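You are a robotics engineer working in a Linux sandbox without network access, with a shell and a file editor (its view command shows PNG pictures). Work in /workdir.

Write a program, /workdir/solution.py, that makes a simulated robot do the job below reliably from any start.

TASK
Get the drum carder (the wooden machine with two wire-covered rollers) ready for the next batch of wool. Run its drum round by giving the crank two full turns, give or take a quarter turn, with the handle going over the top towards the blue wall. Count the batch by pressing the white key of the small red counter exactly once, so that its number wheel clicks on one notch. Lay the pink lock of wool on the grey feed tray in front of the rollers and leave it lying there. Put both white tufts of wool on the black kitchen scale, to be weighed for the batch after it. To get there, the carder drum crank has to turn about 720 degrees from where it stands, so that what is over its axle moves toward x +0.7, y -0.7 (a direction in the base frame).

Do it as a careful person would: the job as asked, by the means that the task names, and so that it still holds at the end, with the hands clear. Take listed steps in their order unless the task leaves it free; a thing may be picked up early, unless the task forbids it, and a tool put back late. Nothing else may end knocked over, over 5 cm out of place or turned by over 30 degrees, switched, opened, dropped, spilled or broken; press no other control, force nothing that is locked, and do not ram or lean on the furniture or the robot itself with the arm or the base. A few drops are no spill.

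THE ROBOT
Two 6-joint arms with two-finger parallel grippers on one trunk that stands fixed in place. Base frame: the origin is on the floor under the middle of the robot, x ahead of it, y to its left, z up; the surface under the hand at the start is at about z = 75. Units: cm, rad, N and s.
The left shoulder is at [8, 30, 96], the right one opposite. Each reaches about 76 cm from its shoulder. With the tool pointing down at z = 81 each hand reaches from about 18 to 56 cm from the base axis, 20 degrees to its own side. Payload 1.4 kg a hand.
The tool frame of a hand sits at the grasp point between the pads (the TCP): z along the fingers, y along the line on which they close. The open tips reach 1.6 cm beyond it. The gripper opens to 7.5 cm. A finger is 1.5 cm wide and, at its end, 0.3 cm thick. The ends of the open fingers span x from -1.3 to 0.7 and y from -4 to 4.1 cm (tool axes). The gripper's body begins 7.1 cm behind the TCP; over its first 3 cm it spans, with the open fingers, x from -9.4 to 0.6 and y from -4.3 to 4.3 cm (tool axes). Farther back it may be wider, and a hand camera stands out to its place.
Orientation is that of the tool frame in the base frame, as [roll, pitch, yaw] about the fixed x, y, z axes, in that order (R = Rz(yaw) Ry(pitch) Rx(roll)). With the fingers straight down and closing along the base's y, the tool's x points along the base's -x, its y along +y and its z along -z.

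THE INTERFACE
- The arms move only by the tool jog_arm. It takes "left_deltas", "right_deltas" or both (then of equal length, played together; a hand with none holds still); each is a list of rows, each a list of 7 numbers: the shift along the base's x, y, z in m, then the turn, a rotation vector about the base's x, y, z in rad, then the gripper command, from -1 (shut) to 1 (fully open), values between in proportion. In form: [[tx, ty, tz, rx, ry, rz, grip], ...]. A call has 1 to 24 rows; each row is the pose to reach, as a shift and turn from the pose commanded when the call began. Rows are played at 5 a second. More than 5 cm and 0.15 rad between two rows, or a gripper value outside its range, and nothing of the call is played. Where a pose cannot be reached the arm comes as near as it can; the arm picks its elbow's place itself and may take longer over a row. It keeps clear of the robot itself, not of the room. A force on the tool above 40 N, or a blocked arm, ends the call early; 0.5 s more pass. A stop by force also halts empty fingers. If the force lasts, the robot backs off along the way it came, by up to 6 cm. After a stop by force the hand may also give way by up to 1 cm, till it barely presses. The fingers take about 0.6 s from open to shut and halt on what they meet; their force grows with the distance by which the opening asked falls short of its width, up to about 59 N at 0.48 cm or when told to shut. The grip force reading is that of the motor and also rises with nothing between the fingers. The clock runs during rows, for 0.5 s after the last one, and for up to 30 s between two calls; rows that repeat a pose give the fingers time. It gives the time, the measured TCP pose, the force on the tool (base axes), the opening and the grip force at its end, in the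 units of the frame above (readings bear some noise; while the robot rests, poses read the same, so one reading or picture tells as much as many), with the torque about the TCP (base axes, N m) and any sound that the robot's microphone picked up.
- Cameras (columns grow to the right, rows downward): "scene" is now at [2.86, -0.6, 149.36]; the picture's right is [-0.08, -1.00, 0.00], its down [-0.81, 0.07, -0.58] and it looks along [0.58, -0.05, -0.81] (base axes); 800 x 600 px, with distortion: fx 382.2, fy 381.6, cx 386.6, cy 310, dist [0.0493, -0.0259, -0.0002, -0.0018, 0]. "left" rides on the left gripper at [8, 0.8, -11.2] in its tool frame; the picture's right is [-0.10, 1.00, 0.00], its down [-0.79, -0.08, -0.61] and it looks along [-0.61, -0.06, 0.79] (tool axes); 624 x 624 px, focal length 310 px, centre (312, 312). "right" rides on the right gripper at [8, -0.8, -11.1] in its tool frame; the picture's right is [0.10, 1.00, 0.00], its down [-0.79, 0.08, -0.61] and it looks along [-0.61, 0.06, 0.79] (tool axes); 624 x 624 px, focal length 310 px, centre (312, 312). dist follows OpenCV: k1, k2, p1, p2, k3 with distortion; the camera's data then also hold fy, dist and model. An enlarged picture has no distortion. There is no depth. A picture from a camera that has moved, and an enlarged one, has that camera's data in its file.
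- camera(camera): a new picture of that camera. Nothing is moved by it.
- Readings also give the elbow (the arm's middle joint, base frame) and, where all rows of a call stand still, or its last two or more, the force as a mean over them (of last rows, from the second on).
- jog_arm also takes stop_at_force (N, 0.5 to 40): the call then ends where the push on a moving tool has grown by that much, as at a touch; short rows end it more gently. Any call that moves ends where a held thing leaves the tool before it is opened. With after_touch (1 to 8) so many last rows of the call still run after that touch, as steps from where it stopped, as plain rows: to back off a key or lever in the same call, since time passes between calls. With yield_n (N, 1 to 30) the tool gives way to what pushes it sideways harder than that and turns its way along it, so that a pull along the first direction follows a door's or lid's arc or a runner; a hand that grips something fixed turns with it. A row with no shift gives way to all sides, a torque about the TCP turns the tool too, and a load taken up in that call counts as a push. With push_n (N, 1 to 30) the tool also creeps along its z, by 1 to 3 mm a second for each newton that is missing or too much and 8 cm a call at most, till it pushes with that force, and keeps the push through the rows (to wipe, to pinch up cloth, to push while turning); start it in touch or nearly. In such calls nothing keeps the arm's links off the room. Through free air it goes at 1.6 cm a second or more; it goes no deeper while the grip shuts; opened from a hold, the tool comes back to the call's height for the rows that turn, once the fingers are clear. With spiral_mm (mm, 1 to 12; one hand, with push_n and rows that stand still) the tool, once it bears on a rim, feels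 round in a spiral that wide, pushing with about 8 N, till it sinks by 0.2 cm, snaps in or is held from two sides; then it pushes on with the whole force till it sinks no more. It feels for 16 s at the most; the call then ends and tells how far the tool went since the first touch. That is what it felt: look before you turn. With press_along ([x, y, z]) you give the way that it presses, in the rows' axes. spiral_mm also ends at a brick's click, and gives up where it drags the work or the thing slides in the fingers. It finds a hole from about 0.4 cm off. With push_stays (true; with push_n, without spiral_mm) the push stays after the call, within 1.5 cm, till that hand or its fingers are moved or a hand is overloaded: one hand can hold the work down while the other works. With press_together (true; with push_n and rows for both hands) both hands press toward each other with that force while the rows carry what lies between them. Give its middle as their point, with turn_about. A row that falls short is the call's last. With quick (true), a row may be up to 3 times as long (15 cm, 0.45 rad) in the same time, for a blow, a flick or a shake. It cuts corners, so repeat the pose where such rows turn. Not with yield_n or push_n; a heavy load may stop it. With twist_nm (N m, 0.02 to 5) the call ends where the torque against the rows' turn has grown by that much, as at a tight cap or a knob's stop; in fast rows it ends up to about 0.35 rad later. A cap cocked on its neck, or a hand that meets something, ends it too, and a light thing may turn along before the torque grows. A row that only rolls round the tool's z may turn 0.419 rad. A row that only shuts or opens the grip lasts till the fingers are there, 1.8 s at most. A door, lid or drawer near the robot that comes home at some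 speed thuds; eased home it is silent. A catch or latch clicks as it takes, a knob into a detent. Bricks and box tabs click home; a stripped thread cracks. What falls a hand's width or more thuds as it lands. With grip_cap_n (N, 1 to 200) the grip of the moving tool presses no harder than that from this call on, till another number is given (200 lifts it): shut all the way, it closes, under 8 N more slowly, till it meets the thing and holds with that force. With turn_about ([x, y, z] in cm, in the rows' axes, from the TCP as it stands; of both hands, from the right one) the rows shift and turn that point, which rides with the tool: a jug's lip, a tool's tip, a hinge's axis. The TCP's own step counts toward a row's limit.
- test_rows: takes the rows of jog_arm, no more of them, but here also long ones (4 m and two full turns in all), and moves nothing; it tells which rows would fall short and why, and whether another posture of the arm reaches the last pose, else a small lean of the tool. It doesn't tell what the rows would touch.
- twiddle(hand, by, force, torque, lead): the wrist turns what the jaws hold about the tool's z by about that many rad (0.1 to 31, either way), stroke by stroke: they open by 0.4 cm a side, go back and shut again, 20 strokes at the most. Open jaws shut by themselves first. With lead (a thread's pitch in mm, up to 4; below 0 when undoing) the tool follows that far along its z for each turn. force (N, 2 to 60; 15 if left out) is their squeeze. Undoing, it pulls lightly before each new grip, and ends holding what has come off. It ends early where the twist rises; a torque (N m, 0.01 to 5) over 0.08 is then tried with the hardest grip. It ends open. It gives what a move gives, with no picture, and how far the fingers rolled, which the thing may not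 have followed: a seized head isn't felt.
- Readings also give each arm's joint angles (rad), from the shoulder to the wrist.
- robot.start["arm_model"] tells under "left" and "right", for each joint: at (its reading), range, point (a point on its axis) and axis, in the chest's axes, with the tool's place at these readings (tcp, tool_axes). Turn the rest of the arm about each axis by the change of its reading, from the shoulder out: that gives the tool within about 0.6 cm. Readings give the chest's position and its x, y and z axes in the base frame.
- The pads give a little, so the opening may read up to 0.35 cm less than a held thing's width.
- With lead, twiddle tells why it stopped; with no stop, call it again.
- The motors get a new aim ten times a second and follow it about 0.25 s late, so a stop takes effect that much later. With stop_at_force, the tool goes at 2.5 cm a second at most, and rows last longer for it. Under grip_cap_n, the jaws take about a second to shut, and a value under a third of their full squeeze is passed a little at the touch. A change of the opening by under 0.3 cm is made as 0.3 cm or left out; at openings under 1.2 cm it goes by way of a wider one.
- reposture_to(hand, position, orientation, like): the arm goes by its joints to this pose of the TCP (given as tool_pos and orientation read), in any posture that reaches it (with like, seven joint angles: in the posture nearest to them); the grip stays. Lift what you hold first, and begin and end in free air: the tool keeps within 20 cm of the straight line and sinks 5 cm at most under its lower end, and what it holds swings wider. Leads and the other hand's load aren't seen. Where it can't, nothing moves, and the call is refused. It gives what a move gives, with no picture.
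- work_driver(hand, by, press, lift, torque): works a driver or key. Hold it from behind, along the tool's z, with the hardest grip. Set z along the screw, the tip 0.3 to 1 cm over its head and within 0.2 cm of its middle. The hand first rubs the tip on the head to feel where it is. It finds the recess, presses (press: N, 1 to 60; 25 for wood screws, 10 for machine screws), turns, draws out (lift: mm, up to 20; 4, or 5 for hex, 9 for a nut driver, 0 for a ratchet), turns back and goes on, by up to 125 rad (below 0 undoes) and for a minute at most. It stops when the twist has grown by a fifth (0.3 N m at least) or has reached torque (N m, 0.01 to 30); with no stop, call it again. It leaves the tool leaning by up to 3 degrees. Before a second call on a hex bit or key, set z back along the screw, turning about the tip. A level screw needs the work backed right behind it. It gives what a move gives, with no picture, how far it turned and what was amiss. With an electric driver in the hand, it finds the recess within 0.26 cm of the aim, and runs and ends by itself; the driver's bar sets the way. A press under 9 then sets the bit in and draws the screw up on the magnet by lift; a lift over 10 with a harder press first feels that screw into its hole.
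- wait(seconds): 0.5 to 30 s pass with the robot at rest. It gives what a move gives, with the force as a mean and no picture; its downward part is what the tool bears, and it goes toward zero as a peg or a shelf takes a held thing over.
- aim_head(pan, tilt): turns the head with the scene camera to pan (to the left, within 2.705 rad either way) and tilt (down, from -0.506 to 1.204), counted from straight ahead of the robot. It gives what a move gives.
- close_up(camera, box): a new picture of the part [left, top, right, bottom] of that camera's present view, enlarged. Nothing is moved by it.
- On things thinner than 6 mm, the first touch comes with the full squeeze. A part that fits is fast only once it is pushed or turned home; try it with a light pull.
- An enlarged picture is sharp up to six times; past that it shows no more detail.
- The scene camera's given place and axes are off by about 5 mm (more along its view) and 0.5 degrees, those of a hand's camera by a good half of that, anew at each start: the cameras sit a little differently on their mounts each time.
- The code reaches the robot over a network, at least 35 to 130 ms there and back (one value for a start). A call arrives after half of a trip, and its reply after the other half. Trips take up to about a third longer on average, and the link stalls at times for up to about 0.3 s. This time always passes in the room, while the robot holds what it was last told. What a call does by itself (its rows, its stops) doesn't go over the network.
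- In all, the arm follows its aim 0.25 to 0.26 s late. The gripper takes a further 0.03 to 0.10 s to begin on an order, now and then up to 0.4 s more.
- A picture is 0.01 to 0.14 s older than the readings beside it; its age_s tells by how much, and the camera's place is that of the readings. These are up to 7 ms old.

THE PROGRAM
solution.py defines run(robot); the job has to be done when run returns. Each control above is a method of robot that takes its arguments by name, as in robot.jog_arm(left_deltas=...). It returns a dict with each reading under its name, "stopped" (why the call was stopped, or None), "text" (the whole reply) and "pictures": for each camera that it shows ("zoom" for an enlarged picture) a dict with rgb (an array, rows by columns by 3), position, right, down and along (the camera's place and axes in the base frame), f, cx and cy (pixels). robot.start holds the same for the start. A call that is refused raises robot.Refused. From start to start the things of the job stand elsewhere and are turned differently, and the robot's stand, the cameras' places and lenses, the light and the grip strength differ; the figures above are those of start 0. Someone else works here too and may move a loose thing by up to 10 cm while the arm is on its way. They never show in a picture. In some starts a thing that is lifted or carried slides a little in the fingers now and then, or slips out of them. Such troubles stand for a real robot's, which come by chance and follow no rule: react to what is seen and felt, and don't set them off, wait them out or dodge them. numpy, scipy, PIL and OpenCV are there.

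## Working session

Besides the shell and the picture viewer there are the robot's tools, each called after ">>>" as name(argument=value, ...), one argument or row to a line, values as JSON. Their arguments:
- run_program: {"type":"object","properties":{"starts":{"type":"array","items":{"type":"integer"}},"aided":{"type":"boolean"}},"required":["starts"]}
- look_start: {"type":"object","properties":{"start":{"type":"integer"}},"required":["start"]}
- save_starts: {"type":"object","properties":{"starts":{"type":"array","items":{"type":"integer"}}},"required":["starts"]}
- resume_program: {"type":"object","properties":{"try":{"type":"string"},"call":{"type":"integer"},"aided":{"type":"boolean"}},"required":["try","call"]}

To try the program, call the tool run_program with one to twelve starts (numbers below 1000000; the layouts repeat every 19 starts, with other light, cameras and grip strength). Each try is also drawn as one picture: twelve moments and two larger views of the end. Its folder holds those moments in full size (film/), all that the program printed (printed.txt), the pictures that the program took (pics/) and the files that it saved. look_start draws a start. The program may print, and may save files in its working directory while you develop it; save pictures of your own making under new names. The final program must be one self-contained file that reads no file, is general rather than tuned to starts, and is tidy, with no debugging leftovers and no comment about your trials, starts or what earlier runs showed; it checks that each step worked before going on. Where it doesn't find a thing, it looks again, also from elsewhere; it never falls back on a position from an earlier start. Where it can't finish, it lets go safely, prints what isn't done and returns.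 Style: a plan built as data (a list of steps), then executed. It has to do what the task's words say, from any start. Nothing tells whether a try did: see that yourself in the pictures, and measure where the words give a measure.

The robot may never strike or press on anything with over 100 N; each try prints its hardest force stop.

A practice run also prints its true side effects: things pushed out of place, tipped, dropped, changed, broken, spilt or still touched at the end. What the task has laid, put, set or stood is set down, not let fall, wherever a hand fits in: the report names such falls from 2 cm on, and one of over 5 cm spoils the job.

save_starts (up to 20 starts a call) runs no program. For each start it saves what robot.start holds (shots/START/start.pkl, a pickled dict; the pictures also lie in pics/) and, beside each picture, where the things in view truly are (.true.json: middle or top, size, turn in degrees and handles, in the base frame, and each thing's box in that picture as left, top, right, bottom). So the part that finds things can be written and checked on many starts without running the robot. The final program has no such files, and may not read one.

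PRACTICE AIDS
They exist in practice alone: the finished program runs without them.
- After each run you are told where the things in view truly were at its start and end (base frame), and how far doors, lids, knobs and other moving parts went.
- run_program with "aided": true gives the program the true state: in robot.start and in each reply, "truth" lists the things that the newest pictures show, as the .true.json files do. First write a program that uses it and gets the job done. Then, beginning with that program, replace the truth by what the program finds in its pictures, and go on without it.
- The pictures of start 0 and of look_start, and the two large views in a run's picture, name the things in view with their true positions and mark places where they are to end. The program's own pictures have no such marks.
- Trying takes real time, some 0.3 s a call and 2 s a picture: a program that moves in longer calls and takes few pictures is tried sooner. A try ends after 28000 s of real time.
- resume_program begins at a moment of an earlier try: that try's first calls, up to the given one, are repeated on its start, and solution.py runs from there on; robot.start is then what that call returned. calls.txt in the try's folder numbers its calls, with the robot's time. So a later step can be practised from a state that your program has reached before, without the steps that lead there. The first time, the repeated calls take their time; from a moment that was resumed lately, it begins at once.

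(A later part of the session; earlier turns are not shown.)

>>> run_program(
  starts=[20,22,31,24,25,26,27,28],
  aided=true,
)

```text
start 20: the program ran to its end; ended at 307 s after 264 calls; force stops 0; side effects: none; picture: runs/023_start20/film.png
truly, at the start (base frame, cm): carder drum crank middle [79.5, -20.2, 85.8], turned to 0.0 degrees (shut 0.0, open 360.0); counter key middle [29.8, -15.4, 80.7], slid to -0.0 (shut 0.0, open 0.5); lock of wool middle [36.4, 10.3, 76.0], turned -135.0 degrees; feed tray of the carder top [63.8, -4.4, 78.0], turned -135.0 degrees; lock of wool middle [40.3, 6.4, 76.0], turned -135.0 degrees; kitchen scale pan top [45.1, -33.8, 76.8], turned -135.0 degrees; wisp of wool middle [38.7, -9.7, 76.1], turned 144.0 degrees; kitchen scale tare button middle [33.9, -30.3, 76.9], slid to -0.0 (shut 0.0, open 0.2); row counter middle [31.1, -14.1, 77.5], turned -135.0 degrees; number wheel middle [31.1, -13.6, 77.7], turned to -0.0 degrees (shut 0.0, open 360.0); index card middle [23.7, -42.1, 75.0], turned -135.0 degrees; kitchen scale middle [43.8, -32.5, 75.9], turned -135.0 degrees; sanding block middle [48.8, 17.7, 76.5], turned -45.0 degrees; ink pad middle [34.6, -51.6, 75.8], turned -135.0 degrees; cone of yarn middle [21.6, -56.2, 80.9], turned -135.0 degrees; sponge middle [29.0, -2.1, 76.6]
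truly, at the end (base frame, cm): carder drum crank middle [79.5, -20.2, 85.8], turned to 713.6 degrees (shut 0.0, open 360.0); counter key middle [29.8, -15.4, 80.7], slid to -0.0 (shut 0.0, open 0.5); lock of wool middle [63.1, -4.8, 79.0], turned -140.0 degrees; feed tray of the carder top [63.8, -4.4, 78.0], turned -135.0 degrees; lock of wool middle [41.0, -31.0, 77.8], turned -135.0 degrees; kitchen scale pan top [45.1, -33.8, 76.8], turned -135.0 degrees; wisp of wool middle [47.0, -35.4, 77.9], turned -136.0 degrees; cone of yarn middle [21.6, -56.2, 80.9], turned -135.0 degrees; index card middle [23.7, -42.1, 75.0], turned -135.0 degrees; ink pad middle [34.6, -51.6, 75.8], turned -135.0 degrees; rubber stamp middle [30.4, -64.3, 78.9], turned -135.0 degrees; kitchen scale tare button middle [33.9, -30.3, 76.9], slid to -0.0 (shut 0.0, open 0.2); measuring jug middle [45.3, -62.2, 82.2], turned -115.0 degrees; weaving comb middle [19.1, -67.2, 75.5], turned -135.0 degrees; kitchen scale middle [43.8, -32.5, 75.9], turned -135.0 degrees; sanding block middle [48.8, 17.7, 76.5], turned -45.0 degrees
truly, parts that move: carder drum crank turns from 0 (shut) to 360 (open) degrees: 0 at the start, -0.3 to 714.5 on the way, 713.6 at the end; counter key slides from 0 (shut) to 5 (open) mm: -0 at the start, -0 to 5 on the way, -0 at the end; kitchen scale tare button slides from 0 (shut) to 2 (open) mm: -0 at the start, -0 to -0 on the way, -0 at the end; number wheel turns from 0 (shut) to 360 (open) degrees: -0 at the start, -0 to 35.7 on the way, 35.7 at the end; mister trigger turns from 0 (shut) to 20 (open) degrees: -0 at the start, -0 to -0 on the way, -0 at the end; carder feed roller turns from 0 (shut) to 360 (open) degrees: 0 at the start, -0.1 to 142.9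 on the way, 142.7 at the end; top notions cabinet drawer slides from 0 (shut) to 315 (open) mm: 0 at the start, 0 to 0 on the way, 0 at the end; second notions cabinet drawer slides from 0 (shut) to 315 (open) mm: 0 at the start, 0 to 0 on the way, 0 at the end
All steps are done.

start 22: the program ran to its end; ended at 312 s after 261 calls; force stops 0; side effects: none; picture: runs/023_start22/film.png
truly, at the start (base frame, cm): carder drum crank middle [79.5, -20.2, 85.8], turned to 0.0 degrees (shut 0.0, open 360.0); counter key middle [29.8, -15.4, 80.7], slid to -0.0 (shut 0.0, open 0.5); lock of wool middle [36.6, 11.0, 76.0], turned 35.0 degrees; feed tray of the carder top [63.8, -4.4, 78.0], turned -135.0 degrees; lock of wool middle [43.3, 7.8, 76.0], turned -137.0 degrees; kitchen scale pan top [45.1, -33.8, 76.8], turned -135.0 degrees; wisp of wool middle [39.3, -9.1, 76.1], turned 42.0 degrees; number wheel middle [31.1, -13.6, 77.7], turned to -0.0 degrees (shut 0.0, open 360.0); row counter middle [31.1, -14.1, 77.5], turned -135.0 degrees; kitchen scale tare button middle [33.9, -30.3, 76.9], slid to -0.0 (shut 0.0, open 0.2); sponge middle [29.0, -2.1, 76.6]; kitchen scale middle [43.8, -32.5, 75.9], turned -135.0 degrees; sanding block middle [48.8, 17.7, 76.5], turned -45.0 degrees; index card middle [23.7, -42.1, 75.0], turned -135.0 degrees; wire drum brush middle [47.0, 3.2, 76.1], turned -135.0 degrees; ink pad middle [34.6, -51.6, 75.8], turned -135.0 degrees
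truly, at the end (base frame, cm): carder drum crank middle [79.5, -20.2, 85.8], turned to 713.8 degrees (shut 0.0, open 360.0); counter key middle [29.8, -15.4, 80.7], slid to -0.0 (shut 0.0, open 0.5); lock of wool middle [62.8, -5.0, 79.0], turned 40.0 degrees; feed tray of the carder top [63.8, -4.4, 78.0], turned -135.0 degrees; lock of wool middle [41.1, -31.8, 77.8], turned -135.0 degrees; kitchen scale pan top [45.1, -33.8, 76.8], turned -135.0 degrees; wisp of wool middle [46.1, -36.6, 77.9], turned 46.0 degrees; cone of yarn middle [21.6, -56.2, 80.9], turned -135.0 degrees; index card middle [23.7, -42.1, 75.0], turned -135.0 degrees; ink pad middle [34.6, -51.6, 75.8], turned -135.0 degrees; rubber stamp middle [30.4, -64.3, 78.9], turned -135.0 degrees; measuring jug middle [45.3, -62.2, 82.2], turned -115.0 degrees; kitchen scale tare button middle [33.9, -30.3, 76.9], slid to -0.0 (shut 0.0, open 0.2); weaving comb middle [19.1, -67.2, 75.5], turned -135.0 degrees; kitchen scale middle [43.8, -32.5, 75.9], turned -135.0 degrees; water beaker middle [36.8, -73.5, 79.7], turned -135.0 degrees
truly, parts that move: carder drum crank turns from 0 (shut) to 360 (open) degrees: 0 at the start, 0 to 714.3 on the way, 713.8 at the end; counter key slides from 0 (shut) to 5 (open) mm: -0 at the start, -0 to 5 on the way, -0 at the end; number wheel turns from 0 (shut) to 360 (open) degrees: -0 at the start, -0 to 35.7 on the way, 35.7 at the end; kitchen scale tare button slides from 0 (shut) to 2 (open) mm: -0 at the start, -0 to -0 on the way, -0 at the end; mister trigger turns from 0 (shut) to 20 (open) degrees: -0 at the start, -0 to -0 on the way, -0 at the end; carder feed roller turns from 0 (shut) to 360 (open) degrees: 0 at the start, 0 to 142.9 on the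 way, 142.8 at the end; top notions cabinet drawer slides from 0 (shut) to 315 (open) mm: 0 at the start, 0 to 0 on the way, 0 at the end; second notions cabinet drawer slides from 0 (shut) to 315 (open) mm: 0 at the start, 0 to 0 on the way, 0 at the end
All steps are done.

start 31: the program ran to its end; ended at 315 s after 261 calls; force stops 0; side effects: none; picture: runs/023_start31/film.png
truly, at the start (base frame, cm): carder drum crank middle [75.9, -30.8, 85.8], turned to 0.0 degrees (shut 0.0, open 360.0); counter key middle [26.3, -26.0, 80.7], slid to -0.0 (shut 0.0, open 0.5); lock of wool middle [32.7, -1.6, 76.0], turned -140.0 degrees; feed tray of the carder top [60.2, -15.0, 78.0], turned -135.0 degrees; lock of wool middle [39.2, -2.8, 76.0], turned 41.0 degrees; kitchen scale pan top [41.6, -44.4, 76.8], turned -135.0 degrees; wisp of wool middle [38.3, -20.0, 76.1], turned 138.0 degrees; kitchen scale tare button middle [30.3, -40.9, 76.9], slid to -0.0 (shut 0.0, open 0.2); number wheel middle [27.6, -24.2, 77.7], turned to -0.0 degrees (shut 0.0, open 360.0); row counter middle [27.6, -24.7, 77.5], turned -135.0 degrees; kitchen scale middle [40.3, -43.1, 75.9], turned -135.0 degrees; index card middle [20.2, -52.7, 75.0], turned -135.0 degrees; sponge middle [25.5, -12.7, 76.6]; ink pad middle [31.1, -62.2, 75.8], turned -135.0 degrees; sanding block middle [45.3, 7.1, 76.5], turned -45.0 degrees; wire drum brush middle [43.5, -7.4, 76.1], turned -135.0 degrees
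truly, at the end (base frame, cm): carder drum crank middle [75.9, -30.8, 85.8], turned to 715.5 degrees (shut 0.0, open 360.0); counter key middle [26.3, -26.0, 80.7], slid to -0.0 (shut 0.0, open 0.5); lock of wool middle [59.3, -16.2, 79.0], turned -138.0 degrees; feed tray of the carder top [60.2, -15.0, 78.0], turned -135.0 degrees; lock of wool middle [37.2, -42.4, 77.8], turned 46.0 degrees; kitchen scale pan top [41.6, -44.4, 76.8], turned -135.0 degrees; wisp of wool middle [42.6, -46.3, 77.9], turned 46.0 degrees; kitchen scale tare button middle [30.3, -40.9, 76.9], slid to -0.0 (shut 0.0, open 0.2); index card middle [20.2, -52.7, 75.0], turned -135.0 degrees; ink pad middle [31.1, -62.2, 75.8], turned -135.0 degrees; cone of yarn middle [18.0, -66.8, 80.9], turned -135.0 degrees; kitchen scale middle [40.3, -43.1, 75.9], turned -135.0 degrees; row counter middle [27.5, -24.8, 77.5], turned -135.0 degrees; number wheel middle [27.6, -24.2, 77.7], turned to 35.8 degrees (shut 0.0, open 360.0); rubber stamp middle [26.9, -75.0, 78.9], turned -135.0 degrees; measuring jug middle [41.7, -72.8, 82.2], turned -115.0 degrees
truly, parts that move: carder drum crank turns from 0 (shut) to 360 (open) degrees: 0 at the start, 0 to 716.3 on the way, 715.5 at the end; counter key slides from 0 (shut) to 5 (open) mm: -0 at the start, -0 to 5 on the way, -0 at the end; kitchen scale tare button slides from 0 (shut) to 2 (open) mm: -0 at the start, -0 to -0 on the way, -0 at the end; number wheel turns from 0 (shut) to 360 (open) degrees: -0 at the start, -0 to 35.8 on the way, 35.8 at the end; mister trigger turns from 0 (shut) to 20 (open) degrees: -0 at the start, -0 to -0 on the way, -0 at the end; carder feed roller turns from 0 (shut) to 360 (open) degrees: 0 at the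 start, 0 to 143.3 on the way, 143.1 at the end; top notions cabinet drawer slides from 0 (shut) to 315 (open) mm: 0 at the start, 0 to 0 on the way, 0 at the end; second notions cabinet drawer slides from 0 (shut) to 315 (open) mm: 0 at the start, 0 to 0 on the way, 0 at the end
All steps are done.

start 24: the program ran to its end; ended at 456 s after 359 calls; force stops 0; side effects: row counter was pushed out of place; picture: runs/023_start24/film.png
truly, at the start (base frame, cm): carder drum crank middle [79.5, -20.2, 85.8], turned to 0.0 degrees (shut 0.0, open 360.0); counter key middle [29.8, -15.4, 80.7], slid to -0.0 (shut 0.0, open 0.5); lock of wool middle [35.1, 10.7, 76.0], turned -123.0 degrees; feed tray of the carder top [63.8, -4.4, 78.0], turned -135.0 degrees; lock of wool middle [40.3, 6.4, 76.0], turned -135.0 degrees; kitchen scale pan top [45.1, -33.8, 76.8], turned -135.0 degrees; wisp of wool middle [39.0, -9.7, 76.1], turned 84.0 degrees; kitchen scale tare button middle [33.9, -30.3, 76.9], slid to -0.0 (shut 0.0, open 0.2); number wheel middle [31.1, -13.6, 77.7], turned to -0.0 degrees (shut 0.0, open 360.0); row counter middle [31.1, -14.1, 77.5], turned -135.0 degrees; index card middle [23.7, -42.1, 75.0], turned -135.0 degrees; kitchen scale middle [43.8, -32.5, 75.9], turned -135.0 degrees; sanding block middle [48.8, 17.7, 76.5], turned -45.0 degrees; ink pad middle [34.6, -51.6, 75.8], turned -135.0 degrees; cone of yarn middle [21.6, -56.2, 80.9], turned -135.0 degrees; sponge middle [29.0, -2.1, 76.6]
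truly, at the end (base frame, cm): carder drum crank middle [79.5, -20.2, 85.8], turned to 713.4 degrees (shut 0.0, open 360.0); counter key middle [31.6, -22.2, 80.7], slid to -0.0 (shut 0.0, open 0.5); lock of wool middle [64.0, -4.6, 79.0], turned -139.0 degrees; feed tray of the carder top [63.8, -4.4, 78.0], turned -135.0 degrees; lock of wool middle [42.0, -30.9, 77.8], turned -135.0 degrees; kitchen scale pan top [45.1, -33.8, 76.8], turned -135.0 degrees; wisp of wool middle [45.4, -36.7, 77.9], turned 44.0 degrees; cone of yarn middle [21.6, -56.2, 80.9], turned -135.0 degrees; index card middle [23.7, -42.1, 75.0], turned -135.0 degrees; ink pad middle [34.6, -51.6, 75.8], turned -135.0 degrees; rubber stamp middle [30.4, -64.3, 78.9], turned -135.0 degrees; kitchen scale tare button middle [33.9, -30.3, 76.9], slid to -0.0 (shut 0.0, open 0.2); weaving comb middle [19.1, -67.2, 75.5], turned -135.0 degrees; measuring jug middle [45.3, -62.2, 82.2], turned -115.0 degrees; kitchen scale middle [43.8, -32.5, 75.9], turned -135.0 degrees; water beaker middle [36.8, -73.5, 79.7], turned -135.0 degrees
truly, parts that move: carder drum crank turns from 0 (shut) to 360 (open) degrees: 0 at the start, 0 to 713.4 on the way, 713.4 at the end; counter key slides from 0 (shut) to 5 (open) mm: -0 at the start, -0 to 5 on the way, -0 at the end; kitchen scale tare button slides from 0 (shut) to 2 (open) mm: -0 at the start, -0 to -0 on the way, -0 at the end; number wheel turns from 0 (shut) to 360 (open) degrees: -0 at the start, -0 to 36 on the way, 35.9 at the end; winder crank turns from 0 (shut) to 360 (open) degrees: 0 at the start, 0 to 0 on the way, 0 at the end; mister trigger turns from 0 (shut) to 20 (open) degrees: -0 at the start, -0 to -0 on the way, -0 at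 the end; carder feed roller turns from 0 (shut) to 360 (open) degrees: 0 at the start, 0 to 142.7 on the way, 142.7 at the end; top notions cabinet drawer slides from 0 (shut) to 315 (open) mm: 0 at the start, 0 to 0 on the way, 0 at the end
lay the pink lock on the feed tray: the pink lock is not to be seen
lay the pink lock on the feed tray: the wool is not where it was
All steps are done.

start 25: the program ran to its end; ended at 348 s after 284 calls; force stops 0; side effects: none; picture: runs/023_start25/film.png
truly, at the start (base frame, cm): carder drum crank middle [79.5, -20.2, 85.8], turned to 0.0 degrees (shut 0.0, open 360.0); counter key middle [29.8, -15.4, 80.7], slid to -0.0 (shut 0.0, open 0.5); lock of wool middle [36.4, 10.3, 76.0], turned -135.0 degrees; feed tray of the carder top [63.8, -4.4, 78.0], turned -135.0 degrees; lock of wool middle [40.3, 6.4, 76.0], turned -135.0 degrees; kitchen scale pan top [45.1, -33.8, 76.8], turned -135.0 degrees; wisp of wool middle [39.5, -9.2, 76.1], turned -9.0 degrees; number wheel middle [31.1, -13.6, 77.7], turned to -0.0 degrees (shut 0.0, open 360.0); row counter middle [31.1, -14.1, 77.5], turned -135.0 degrees; kitchen scale tare button middle [33.9, -30.3, 76.9], slid to -0.0 (shut 0.0, open 0.2); sponge middle [29.0, -2.1, 76.6]; kitchen scale middle [43.8, -32.5, 75.9], turned -135.0 degrees; sanding block middle [48.8, 17.7, 76.5], turned -45.0 degrees; index card middle [23.7, -42.1, 75.0], turned -135.0 degrees; wire drum brush middle [47.0, 3.2, 76.1], turned -135.0 degrees; ink pad middle [34.6, -51.6, 75.8], turned -135.0 degrees
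truly, at the end (base frame, cm): carder drum crank middle [79.5, -20.2, 85.8], turned to 714.9 degrees (shut 0.0, open 360.0); counter key middle [29.8, -15.4, 80.7], slid to -0.0 (shut 0.0, open 0.5); lock of wool middle [62.7, -5.4, 79.0], turned -141.0 degrees; feed tray of the carder top [63.8, -4.4, 78.0], turned -135.0 degrees; lock of wool middle [41.4, -31.6, 77.8], turned -134.0 degrees; kitchen scale pan top [45.1, -33.8, 76.8], turned -135.0 degrees; wisp of wool middle [47.2, -35.9, 77.9], turned 44.0 degrees; cone of yarn middle [21.6, -56.2, 80.9], turned -135.0 degrees; index card middle [23.7, -42.1, 75.0], turned -135.0 degrees; ink pad middle [34.6, -51.6, 75.8], turned -135.0 degrees; rubber stamp middle [30.4, -64.3, 78.9], turned -135.0 degrees; weaving comb middle [19.1, -67.2, 75.5], turned -135.0 degrees; measuring jug middle [45.3, -62.2, 82.2], turned -115.0 degrees; kitchen scale tare button middle [33.9, -30.3, 76.9], slid to -0.0 (shut 0.0, open 0.2); sanding block middle [48.8, 17.7, 76.5], turned -45.0 degrees; water beaker middle [36.8, -73.5, 79.7], turned -135.0 degrees
truly, parts that move: carder drum crank turns from 0 (shut) to 360 (open) degrees: 0 at the start, 0 to 715.1 on the way, 714.9 at the end; counter key slides from 0 (shut) to 5 (open) mm: -0 at the start, -0 to 5 on the way, -0 at the end; number wheel turns from 0 (shut) to 360 (open) degrees: -0 at the start, -0 to 35.7 on the way, 35.7 at the end; kitchen scale tare button slides from 0 (shut) to 2 (open) mm: -0 at the start, -0 to -0 on the way, -0 at the end; winder crank turns from 0 (shut) to 360 (open) degrees: 0 at the start, 0 to 0 on the way, 0 at the end; mister trigger turns from 0 (shut) to 20 (open) degrees: -0 at the start, -0 to -0 on the way, -0 at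 the end; carder feed roller turns from 0 (shut) to 360 (open) degrees: 0 at the start, 0 to 143 on the way, 143 at the end; winder spindle turns from 0 (shut) to 360 (open) degrees: 0 at the start, 0 to 0 on the way, 0 at the end
put the first white tuft on the scale: stopped in row 15 (right hand): the arm was blocked; the commanded pose is now the measured one
All steps are done.

start 26: the program ran to its end; ended at 614 s after 457 calls; force stops 0; side effects: none; picture: runs/023_start26/film.png
truly, at the start (base frame, cm): carder drum crank middle [79.5, -27.3, 85.8], turned to 0.0 degrees (shut 0.0, open 360.0); counter key middle [29.8, -22.5, 80.7], slid to -0.0 (shut 0.0, open 0.5); lock of wool middle [37.5, 4.9, 76.0], turned -150.0 degrees; feed tray of the carder top [63.8, -11.5, 78.0], turned -135.0 degrees; lock of wool middle [40.3, -0.7, 76.0], turned -135.0 degrees; kitchen scale pan top [45.1, -40.9, 76.8], turned -135.0 degrees; wisp of wool middle [39.6, -14.7, 76.1], turned 116.0 degrees; kitchen scale tare button middle [33.9, -37.4, 76.9], slid to -0.0 (shut 0.0, open 0.2); number wheel middle [31.1, -20.6, 77.7], turned to -0.0 degrees (shut 0.0, open 360.0); row counter middle [31.1, -21.2, 77.5], turned -135.0 degrees; kitchen scale middle [43.8, -39.6, 75.9], turned -135.0 degrees; index card middle [23.7, -49.1, 75.0], turned -135.0 degrees; ink pad middle [34.6, -58.7, 75.8], turned -135.0 degrees; sponge middle [29.0, -9.2, 76.6]; sanding block middle [48.8, 10.6, 76.5], turned -45.0 degrees; cone of yarn middle [21.6, -63.3, 80.9], turned -135.0 degrees
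truly, at the end (base frame, cm): carder drum crank middle [79.5, -27.3, 85.8], turned to 717.8 degrees (shut 0.0, open 360.0); counter key middle [29.8, -22.5, 80.7], slid to -0.0 (shut 0.0, open 0.5); lock of wool middle [63.3, -12.0, 79.0], turned -140.0 degrees; feed tray of the carder top [63.8, -11.5, 78.0], turned -135.0 degrees; lock of wool middle [40.3, -0.7, 76.0], turned -135.0 degrees; wisp of wool middle [39.6, -14.7, 76.1], turned 116.0 degrees; wire drum brush middle [47.0, -3.9, 76.1], turned -135.0 degrees; number wheel middle [31.1, -20.6, 77.7], turned to 35.8 degrees (shut 0.0, open 360.0); row counter middle [31.1, -21.2, 77.5], turned -135.0 degrees; sponge middle [29.0, -9.2, 76.6]; sanding block middle [48.8, 10.6, 76.5], turned -45.0 degrees; kitchen scale middle [43.8, -39.6, 75.9], turned -135.0 degrees; top notions cabinet drawer middle [43.7, -9.7, 53.7], slid to 0.0 (shut 0.0, open 31.5); carder feed roller middle [70.8, -19.5, 81.6], turned to 143.6 degrees (shut 0.0, open 360.0); second notions cabinet drawer middle [43.7, -9.7, 44.1], slid to 0.0 (shut 0.0, open 31.5); index card middle [23.7, -49.1, 75.0], turned -135.0 degrees
truly, parts that move: carder drum crank turns from 0 (shut) to 360 (open) degrees: 0 at the start, -0.1 to 718.6 on the way, 717.8 at the end; counter key slides from 0 (shut) to 5 (open) mm: -0 at the start, -0 to 5 on the way, -0 at the end; kitchen scale tare button slides from 0 (shut) to 2 (open) mm: -0 at the start, -0 to -0 on the way, -0 at the end; number wheel turns from 0 (shut) to 360 (open) degrees: -0 at the start, -0 to 35.8 on the way, 35.8 at the end; mister trigger turns from 0 (shut) to 20 (open) degrees: -0 at the start, -0 to -0 on the way, -0 at the end; carder feed roller turns from 0 (shut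) to 360 (open) degrees: 0 at the start, 0 to 143.7 on the way, 143.6 at the end; top notions cabinet drawer slides from 0 (shut) to 315 (open) mm: 0 at the start, 0 to 0 on the way, 0 at the end; second notions cabinet drawer slides from 0 (shut) to 315 (open) mm: 0 at the start, 0 to 0 on the way, 0 at the end
lay the pink lock on the feed tray: the wool is not where it was
lay the pink lock on the feed tray: the pink lock is not to be seen
lay the pink lock on the feed tray: the pink lock is not to be seen
put the first white tuft on the scale: the wool is not where it was
put the first white tuft on the scale: the wool is not where it was
put the first white tuft on the scale: the wool is not where it was
put the first white tuft on the scale: the wool is not where it was
put the first white tuft on the scale: the wool is not where it was
put the first white tuft on the scale: the wool is not where it was
put the first white tuft on the scale: the wool is not where it was
put the first white tuft on the scale: the wool is not where it was
Not done: put the first white tuft on the scale; put the second white tuft on the scale; see that all the wool still lies in its place, with the hand clear

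start 27: the program ran to its end; ended at 302 s after 267 calls; force stops 0; side effects: none; picture: runs/023_start27/film.png
truly, at the start (base frame, cm): carder drum crank middle [79.5, -20.2, 85.8], turned to 0.0 degrees (shut 0.0, open 360.0); counter key middle [29.8, -15.4, 80.7], slid to -0.0 (shut 0.0, open 0.5); lock of wool middle [36.4, 10.3, 76.0], turned -135.0 degrees; feed tray of the carder top [63.8, -4.4, 78.0], turned -135.0 degrees; lock of wool middle [41.3, 6.4, 76.0], turned 29.0 degrees; kitchen scale pan top [45.1, -33.8, 76.8], turned -135.0 degrees; wisp of wool middle [38.8, -8.8, 76.1], turned 26.0 degrees; kitchen scale tare button middle [33.9, -30.3, 76.9], slid to -0.0 (shut 0.0, open 0.2); number wheel middle [31.1, -13.6, 77.7], turned to -0.0 degrees (shut 0.0, open 360.0); row counter middle [31.1, -14.1, 77.5], turned -135.0 degrees; kitchen scale middle [43.8, -32.5, 75.9], turned -135.0 degrees; index card middle [23.7, -42.1, 75.0], turned -135.0 degrees; sanding block middle [48.8, 17.7, 76.5], turned -45.0 degrees; sponge middle [29.0, -2.1, 76.6]; ink pad middle [34.6, -51.6, 75.8], turned -135.0 degrees; cone of yarn middle [21.6, -56.2, 80.9], turned -135.0 degrees
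truly, at the end (base frame, cm): carder drum crank middle [79.5, -20.2, 85.8], turned to 716.7 degrees (shut 0.0, open 360.0); counter key middle [29.8, -15.4, 80.7], slid to -0.0 (shut 0.0, open 0.5); lock of wool middle [64.3, -4.5, 79.0], turned -140.0 degrees; feed tray of the carder top [63.8, -4.4, 78.0], turned -135.0 degrees; lock of wool middle [42.1, -31.0, 77.8], turned 43.0 degrees; kitchen scale pan top [45.1, -33.8, 76.8], turned -135.0 degrees; wisp of wool middle [46.3, -36.1, 77.9], turned 46.0 degrees; cone of yarn middle [21.6, -56.2, 80.9], turned -135.0 degrees; index card middle [23.7, -42.1, 75.0], turned -135.0 degrees; ink pad middle [34.6, -51.6, 75.8], turned -135.0 degrees; rubber stamp middle [30.4, -64.3, 78.9], turned -135.0 degrees; kitchen scale tare button middle [33.9, -30.3, 76.9], slid to -0.0 (shut 0.0, open 0.2); measuring jug middle [45.3, -62.2, 82.2], turned -115.0 degrees; weaving comb middle [19.1, -67.2, 75.5], turned -135.0 degrees; kitchen scale middle [43.8, -32.5, 75.9], turned -135.0 degrees; sanding block middle [48.8, 17.7, 76.5], turned -45.0 degrees
truly, parts that move: carder drum crank turns from 0 (shut) to 360 (open) degrees: 0 at the start, -0.1 to 717.6 on the way, 716.7 at the end; counter key slides from 0 (shut) to 5 (open) mm: -0 at the start, -0 to 5 on the way, -0 at the end; kitchen scale tare button slides from 0 (shut) to 2 (open) mm: -0 at the start, -0 to -0 on the way, -0 at the end; number wheel turns from 0 (shut) to 360 (open) degrees: -0 at the start, -0 to 35.7 on the way, 35.7 at the end; winder crank turns from 0 (shut) to 360 (open) degrees: 0 at the start, 0 to 0 on the way, 0 at the end; mister trigger turns from 0 (shut) to 20 (open) degrees: -0 at the start, -0 to -0 on the way, -0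 at the end; carder feed roller turns from 0 (shut) to 360 (open) degrees: 0 at the start, 0 to 143.5 on the way, 143.3 at the end; top notions cabinet drawer slides from 0 (shut) to 315 (open) mm: 0 at the start, 0 to 0 on the way, 0 at the end
All steps are done.

start 28: the program ran to its end; ended at 306 s after 270 calls; force stops 0; side effects: none; picture: runs/023_start28/film.png
truly, at the start (base frame, cm): carder drum crank middle [79.5, -20.2, 85.8], turned to 0.0 degrees (shut 0.0, open 360.0); counter key middle [29.8, -15.4, 80.7], slid to -0.0 (shut 0.0, open 0.5); lock of wool middle [36.4, 10.3, 76.0], turned -135.0 degrees; feed tray of the carder top [63.8, -4.4, 78.0], turned -135.0 degrees; lock of wool middle [42.5, 8.1, 76.0], turned 28.0 degrees; kitchen scale pan top [45.1, -33.8, 76.8], turned -135.0 degrees; wisp of wool middle [40.2, -11.0, 76.1], turned 69.0 degrees; kitchen scale tare button middle [33.9, -30.3, 76.9], slid to -0.0 (shut 0.0, open 0.2); number wheel middle [31.1, -13.6, 77.7], turned to -0.0 degrees (shut 0.0, open 360.0); row counter middle [31.1, -14.1, 77.5], turned -135.0 degrees; kitchen scale middle [43.8, -32.5, 75.9], turned -135.0 degrees; index card middle [23.7, -42.1, 75.0], turned -135.0 degrees; sanding block middle [48.8, 17.7, 76.5], turned -45.0 degrees; sponge middle [29.0, -2.1, 76.6]; ink pad middle [34.6, -51.6, 75.8], turned -135.0 degrees; cone of yarn middle [21.6, -56.2, 80.9], turned -135.0 degrees
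truly, at the end (base frame, cm): carder drum crank middle [79.5, -20.2, 85.8], turned to 716.9 degrees (shut 0.0, open 360.0); counter key middle [29.8, -15.4, 80.7], slid to -0.0 (shut 0.0, open 0.5); lock of wool middle [63.4, -4.8, 79.0], turned -139.0 degrees; feed tray of the carder top [63.8, -4.4, 78.0], turned -135.0 degrees; lock of wool middle [41.6, -30.8, 77.8], turned 46.0 degrees; kitchen scale pan top [45.1, -33.8, 76.8], turned -135.0 degrees; wisp of wool middle [45.9, -36.3, 77.9], turned 46.0 degrees; cone of yarn middle [21.6, -56.2, 80.9], turned -135.0 degrees; index card middle [23.7, -42.1, 75.0], turned -135.0 degrees; ink pad middle [34.6, -51.6, 75.8], turned -135.0 degrees; rubber stamp middle [30.4, -64.3, 78.9], turned -135.0 degrees; kitchen scale tare button middle [33.9, -30.3, 76.9], slid to -0.0 (shut 0.0, open 0.2); measuring jug middle [45.3, -62.2, 82.2], turned -115.0 degrees; weaving comb middle [19.1, -67.2, 75.5], turned -135.0 degrees; kitchen scale middle [43.8, -32.5, 75.9], turned -135.0 degrees; sanding block middle [48.8, 17.7, 76.5], turned -45.0 degrees
truly, parts that move: carder drum crank turns from 0 (shut) to 360 (open) degrees: 0 at the start, 0 to 717.7 on the way, 716.9 at the end; counter key slides from 0 (shut) to 5 (open) mm: -0 at the start, -0 to 5 on the way, -0 at the end; kitchen scale tare button slides from 0 (shut) to 2 (open) mm: -0 at the start, -0 to -0 on the way, -0 at the end; number wheel turns from 0 (shut) to 360 (open) degrees: -0 at the start, -0 to 35.7 on the way, 35.7 at the end; winder crank turns from 0 (shut) to 360 (open) degrees: 0 at the start, 0 to 0 on the way, 0 at the end; mister trigger turns from 0 (shut) to 20 (open) degrees: -0 at the start, -0 to -0 on the way, -0 at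 the end; carder feed roller turns from 0 (shut) to 360 (open) degrees: 0 at the start, 0 to 143.5 on the way, 143.4 at the end; top notions cabinet drawer slides from 0 (shut) to 315 (open) mm: 0 at the start, 0 to 0 on the way, 0 at the end
All steps are done.
```

```bash
cd /workdir && for s in 24 26; do echo "=== $s"; grep -v "^[0-9]*>" runs/023_start$s/trace.txt | grep -v "^press\|^creep\|^keysc\|^handle\|^calib" | cut -c1-170 | head -62; done; echo; grep -B8 -A6 "row 15" runs/023_start25/trace.txt | cut -c1-200
```

```text
=== 24
carder [ 79.5 -20.7  -0.8] 0.77
tufts [39.1 -9.4 76. ] 78 p-0.08 s0.40 [40.6  6.6 76. ] 48 p-0.09 s0.35
not seen the pink lock
tufts [40.6  6.6 76. ] 48 p0.00 s0.59
not seen the pink lock
tufts [39.1 -9.2 76. ] 72 p0.00 s0.50 [40.6  6.8 76. ] 48 p0.00 s0.26
not seen the pink lock
tufts
not seen the pink lock
tufts [39.1 -9.4 76. ] 78 p-0.08 s0.48 [40.6  6.6 76. ] 48 p-0.09 s0.41
not seen the pink lock
tufts [39.1 -9.4 76. ] 78 p-0.07 s0.49 [40.6  6.6 76. ] 54 p-0.08 s0.45
not seen the pink lock
TROUBLE lay the pink lock on the feed tray the pink lock is not to be seen [([35.1, 10.7, 76.0], 0), ([40.3, 6.4, 76.0], 0), ([39.0, -9.7, 76.1], 0)]
tufts [39.1 -9.4 76. ] 78 p-0.07 s0.49 [40.6  6.6 76. ] 54 p-0.08 s0.45
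not seen the pink lock
tufts [40.6  6.6 76. ] 48 p0.00 s0.57 [35.1 11.3 76. ] 54 p0.24 s0.13
pose the wool [34.8 11.  77.1] [ 0.3  0.4 -0.9] crowd 0.0
near [ 5.1 -4.7  0. ] -5 s0.69 [ 0.1 -0.2  0. ] 0 s0.31 [4.1 0.3 0. ] -90 s0.05 [ 1.1 -3.9  0. ] 72 s0.04
pose the wool [34.9 10.8 77.1] [ 0.3  0.4 -0.9] crowd 0.0
near [ 5.1 -4.4  0. ] -11 s0.69 [6.3 5.3 0. ] 18 s0.04
TROUBLE lay the pink lock on the feed tray the wool is not where it was [([40.4, 13.8, 76.0], 0), ([40.3, 6.4, 76.0], 0), ([39.0, -9.7, 76.1], 0)]
tufts [40.6 13.8 76. ] 54 p0.13 s0.56 [40.6  6.3 76. ] 54 p-0.08 s0.50 [39.1 -9.7 76. ] 78 p-0.08 s0.44
pose the wool [40.3 13.5 77.1] [ 0.3  0.4 -0.9] crowd 0.0
near [0.1 0.1 0. ] 5 s0.58 [ 0.3 -6.9  0. ] -18 s0.40
pose the wool [40.5 13.6 77.1] [ 0.2  0.4 -0.9] crowd 0.0
near [ 0.8 -6.4  0. ] -23 s0.49 [0.1 0.6 0. ] 6 s0.19 [ 3.1 -1.9  0. ] 6 s0.05
shut 1.94 [-0.2 -0.1  0. ] [([40.4, 13.7, 76.0], 0), ([40.3, 6.4, 76.0], 0), ([39.0, -9.7, 76.1], 0)]
pose the place for the wool [63.4 -5.8 80.3] [ 0.6  0.4 -0.7] crowd 0.0
down 1.94 [-8.9, -2.2, 1.9] [([64.3, -5.3, 79.9], 14), ([40.3, 6.4, 76.0], 0), ([39.0, -9.7, 76.1], 0)]
STOP out of reach [64.1 -5.5 81. ] [1.5, 0.4, 0.1]
tufts [64.4 -4.3 79. ] 48 p0.09 s0.14 [39.1 -9.7 76. ] 78 p-0.08 s0.43 [40.6  6.6 76. ] 48 p-0.09 s0.32
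not seen the pink lock
tufts [40.6  6.6 76. ] 48 p0.00 s0.54
not seen the pink lock
tufts [39.1 -9.2 76. ] 78 p0.00 s0.51 [40.6  6.6 76. ] 48 p0.00 s0.25
not seen the pink lock
tufts
not seen the pink lock
tufts [64.4 -4.6 79. ] 48 p0.12 s0.17 [39.1 -9.7 76. ] 78 p-0.08 s0.47 [40.6  6.6 76. ] 36 p-0.09 s0.38
tufts [64.4 -4.6 79. ] 48 p0.12 s0.17 [39.1 -9.7 76. ] 78 p-0.08 s0.47 [40.6  6.6 76. ] 36 p-0.09 s0.38
pose the wool [39.1 -9.7 77. ] [ 0.   0.1 -1. ] crowd 0.0
near [0.1 0.6 0. ] -5 s0.42
pose the wool [39.1 -9.1 77. ] [ 0.   0.1 -1. ] crowd 0.0
near [0.3 0.1 0. ] 0 s0.33
shut 2.12 [-0.1 -0.1 -0.3] [([64.0, -4.6, 79.0], 0), ([40.3, 6.4, 76.0], 0), ([38.8, -9.9, 76.1], 0)]
pose the place for the wool [ 47.4 -36.8  78.6] [ 0.1  0.1 -1. ] crowd 0.0
down 2.15 [4.4, -0.8, 4.6] [([64.0, -4.6, 79.0], 0), ([40.3, 6.4, 76.0], 0), ([47.3, -37.3, 78.3], 6)]
tufts [64.4 -4.6 79. ] 48 p0.13 s0.16 [ 45.5 -36.9  77.8] 36 p-0.08 s0.40 [40.6  6.6 76. ] 36 p-0.09 s0.19
tufts [64.4 -4.6 79. ] 48 p0.13 s0.16 [ 45.5 -36.9  77.8] 36 p-0.08 s0.40 [40.6  6.6 76. ] 36 p-0.09 s0.19
pose the wool [40.4  6.5 77.1] [ 0.2  0.2 -1. ] crowd 0.0
near [-0.2 -0.2  0. ] 12 s0.75
pose the wool [40.3  6.3 77.1] [ 0.2  0.2 -1. ] crowd 0.0
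near [0.1 0.1 0. ] 0 s0.53
shut 1.88 [-0.2 -0.2 -0.3] [([64.0, -4.6, 79.0], 0), ([40.3, 6.3, 76.0], 0), ([45.4, -36.7, 77.9], 0)]
pose the place for the wool [ 42.  -31.5  78.7] [ 0.2  0.2 -1. ] crowd 0.0
down 1.91 [-6.5, -1.1, 2.1] [([64.0, -4.6, 79.0], 0), ([42.4, -31.1, 77.8], 0), ([45.4, -36.7, 77.9], 0)]
tufts [64.4 -4.6 79. ] 48 p0.13 s0.17 [ 42.2 -30.9  77.8] 42 p-0.09 s0.48 [ 45.5 -36.9  77.8] 36 p-0.08 s0.47
tufts [64.4 -4.6 79. ] 48 p0.13 s0.17 [ 42.2 -30.9  77.8] 42 p-0.09 s0.48 [ 45.5 -36.9  77.8] 36 p-0.08 s0.47
tufts [64.4 -4.6 79. ] 48 p0.13 s0.17 [ 42.2 -30.9  77.8] 42 p-0.09 s0.48 [ 45.5 -36.9  77.8] 36 p-0.08 s0.47
=== 26
carder [ 79.4 -27.9  -0.8] 0.82
tufts [ 39.8 -14.9  76. ] 108 p0.00 s0.55 [40.8 -1.2 76. ] 54 p0.00 s0.51 [37.8  4.6 76. ] 36 p0.22 s0.43
pose the wool [37.5  4.3 77.1] [ 0.4  0.3 -0.9] crowd 0.0
near [ 2.8 -5.4  0. ] 6 s0.74 [ 0.1 -0.2  0. ] -6 s0.26
pose the wool [37.6  4.2 77.1] [ 0.4  0.2 -0.9] crowd 0.0
near [-1.9 -2.7  0. ] 12 s0.68 [ 2.6 -5.7  0. ] 12 s0.31
TROUBLE lay the pink lock on the feed tray the wool is not where it was [([35.9, 2.3, 76.0], 0), ([40.3, -0.7, 76.0], 0), ([39.6, -14.7, 76.1], 0)]
tufts [ 39.8 -14.9  76. ] 108 p0.00 s0.57 [40.8 -0.9 76. ] 36 p0.00 s0.34 [36.3  2.1 76. ] 36 p0.20 s0.30
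pose the wool [36.   1.8 77.1] [ 0.4  0.3 -0.9] crowd 0.0
near [ 4.1 -3.4  0. ] 12 s0.68 [0.3 0.1 0. ] 0 s0.57
pose the wool [36.3  1.9 77.1] [ 0.4  0.3 -0.9] crowd 0.0
near [-0.2 -0.2  0. ] 0 s0.41 [ 4.3 -3.2  0. ] -6 s0.38
shut 2.07 [ 0.1 -0.1  0.2] [([35.9, 2.2, 76.0], 0), ([40.3, -0.7, 76.0], 0), ([39.6, -14.7, 76.1], 0)]
pose the place for the wool [ 63.3 -13.   80.2] [ 0.5  0.4 -0.8] crowd 0.0
down 2.02 [-10.0, -3.1, 2.7] [([63.8, -12.6, 79.7], 12), ([40.3, -0.7, 76.0], 0), ([39.6, -14.7, 76.1], 0)]
tufts [ 63.7 -12.1  79. ] 48 p0.09 s0.06 [ 39.8 -14.9  76. ] 108 p0.00 s0.56 [40.8 -0.9 76. ] 36 p0.00 s0.24
not seen the pink lock
tufts [40.8 -0.9 76. ] 42 p0.02 s0.52
not seen the pink lock
tufts [40.6 -1.2 76. ] 48 p0.02 s0.55 [ 40.1 -15.4  76. ] 108 p0.03 s0.54
not seen the pink lock
tufts [ 40.1 -15.2  76. ] 90 p0.04 s0.36
not seen the pink lock
tufts [ 63.7 -12.1  79. ] 48 p0.11 s0.06 [ 39.8 -14.7  76. ] 108 p0.00 s0.50 [40.8 -0.9 76. ] 54 p0.00 s0.40
not seen the pink lock
tufts [40.8 -1.2 76. ] 54 p0.00 s0.48 [ 39.8 -15.2  76. ] 108 p0.00 s0.47
not seen the pink lock
TROUBLE lay the pink lock on the feed tray the pink lock is not to be seen [([63.3, -12.0, 79.0], 0), ([40.3, -0.7, 76.0], 0), ([39.6, -14.7, 76.1], 0)]
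tufts [40.8 -1.2 76. ] 54 p0.00 s0.48 [ 39.8 -15.2  76. ] 108 p0.00 s0.47
not seen the pink lock
tufts [40.3 -1.4 76. ] 48 p0.02 s0.68
not seen the pink lock
tufts [ 39.8 -15.2  76. ] 114 p0.03 s0.60 [40.6 -1.2 76. ] 48 p0.02 s0.54
not seen the pink lock
tufts [ 40.1 -15.4  76. ] 90 p0.04 s0.40
not seen the pink lock
tufts [ 39.8 -14.9  76. ] 114 p0.00 s0.54 [40.8 -0.7 76. ] 48 p0.00 s0.32
not seen the pink lock
tufts [ 39.8 -15.2  76. ] 108 p0.00 s0.49 [40.6 -1.4 76. ] 42 p0.00 s0.32
not seen the pink lock
TROUBLE lay the pink lock on the feed tray the pink lock is not to be seen [([63.3, -12.0, 79.0], 0), ([40.3, -0.7, 76.0], 0), ([39.6, -14.7, 76.1], 0)]
tufts [ 39.8 -15.2  76. ] 108 p0.00 s0.49 [40.6 -1.4 76. ] 42 p0.00 s0.32
not seen the pink lock
tufts [40.3 -1.4 76. ] 42 p0.02 s0.67
not seen the pink lock
tufts [ 40.1 -15.7  76. ] 108 p0.03 s0.56 [40.6 -1.2 76. ] 48 p0.02 s0.52
not seen the pink lock
tufts [ 40.1 -15.4  76. ] 90 p0.04 s0.41
not seen the pink lock
tufts [ 63.7 -12.1  79. ] 36 p0.10 s0.06 [ 39.8 -14.7  76. ] 108 p0.00 s0.54 [40.8 -0.9 76. ] 42 p0.00 s0.29
not seen the pink lock
tufts [ 63.7 -12.3  79. ] 48 p0.12 s0.06 [ 39.8 -15.2  76. ] 108 p0.00 s0.49 [40.6 -1.4 76. ] 54 p0.00 s0.45
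tufts [ 63.7 -12.3  79. ] 48 p0.12 s0.06 [ 39.8 -15.2  76. ] 108 p0.00 s0.49 [40.6 -1.4 76. ] 54 p0.00 s0.45
pose the wool [ 39.9 -15.2  77. ] [-0.   0.1 -1. ] crowd 0.0
near [-0.2  0.1  0. ] 0 s0.33
pose the wool [ 39.7 -15.1  77. ] [-0.   0.1 -1. ] crowd 0.0
near
TROUBLE put the first white tuft on the scale the wool is not where it was [([63.3, -12.0, 79.0], 0), ([40.3, -0.7, 76.0], 0), ([39.6, -14.7, 76.1], 0)]
tufts [ 39.8 -14.9  76. ] 108 p0.00 s0.54 [40.6 -1.2 76. ] 48 p0.00 s0.38
pose the wool [ 39.9 -15.   77. ] [-0.   0.1 -1. ] crowd 0.0
near [-0.2  0.1  0. ] 0 s0.36
pose the wool [ 39.7 -14.9  77. ] [-0.   0.1 -1. ] crowd 0.0

near [-0.4  0.1  0. ] 0 s0.47
creep [0.2 0.1 0.3] 92.0
shut 2.39 [0.2 0.  0.3] [([62.7, -5.4, 79.0], 0), ([40.3, 6.4, 76.0], 0), ([39.4, -8.8, 76.2], 0)]
pose the place for the wool [ 47.7 -35.5  78.6] [ 0.1  0.1 -1. ] crowd 0.0
calib [-0.6 -0.  -0.2] [ 1. -3.  3. -3.  0. -1.]
creep [-0.1 -0.  -0.2] 80.0
creep [0.1 0.1 0.4] 81.0
down 2.14 [-1.6, -0.6, 8.1] [([62.7, -5.4, 79.0], 0), ([40.3, 6.4, 76.0], 0), ([47.8, -36.1, 77.9], 1)]
STOP stopped in row 15 (right hand): the arm was blocked; the commanded pose is now the measure [ 28.9 -45.7  97.9] [-1.2, 0.3, -0.9]
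TROUBLE put the first white tuft on the scale stopped in row 15 (right hand): the arm was blocked; the commanded pose is now the measured one [([62.7, -5.4, 79.0], 0), ([40.3, 6.4, 76.0], 0), ([47.2, 
keyscore 0.141
tufts [63.2 -4.7 79. ] 36 p0.15 s0.20 [ 47.3 -35.2  77.8] 36 p0.04 s0.51 [41.1  7.1 76. ] 42 p0.03 s0.51
keyscore 0.141
tufts [63.2 -4.7 79. ] 36 p0.15 s0.20 [ 47.3 -35.2  77.8] 36 p0.04 s0.51 [41.1  7.1 76. ] 42 p0.03 s0.51
pose the wool [40.9  6.9 77.1] [ 0.3  0.2 -0.9] crowd 0.0
calib [ 0.5  0.2 -0.1] [ 1. -2.  1. -2.  1. -1.]
```

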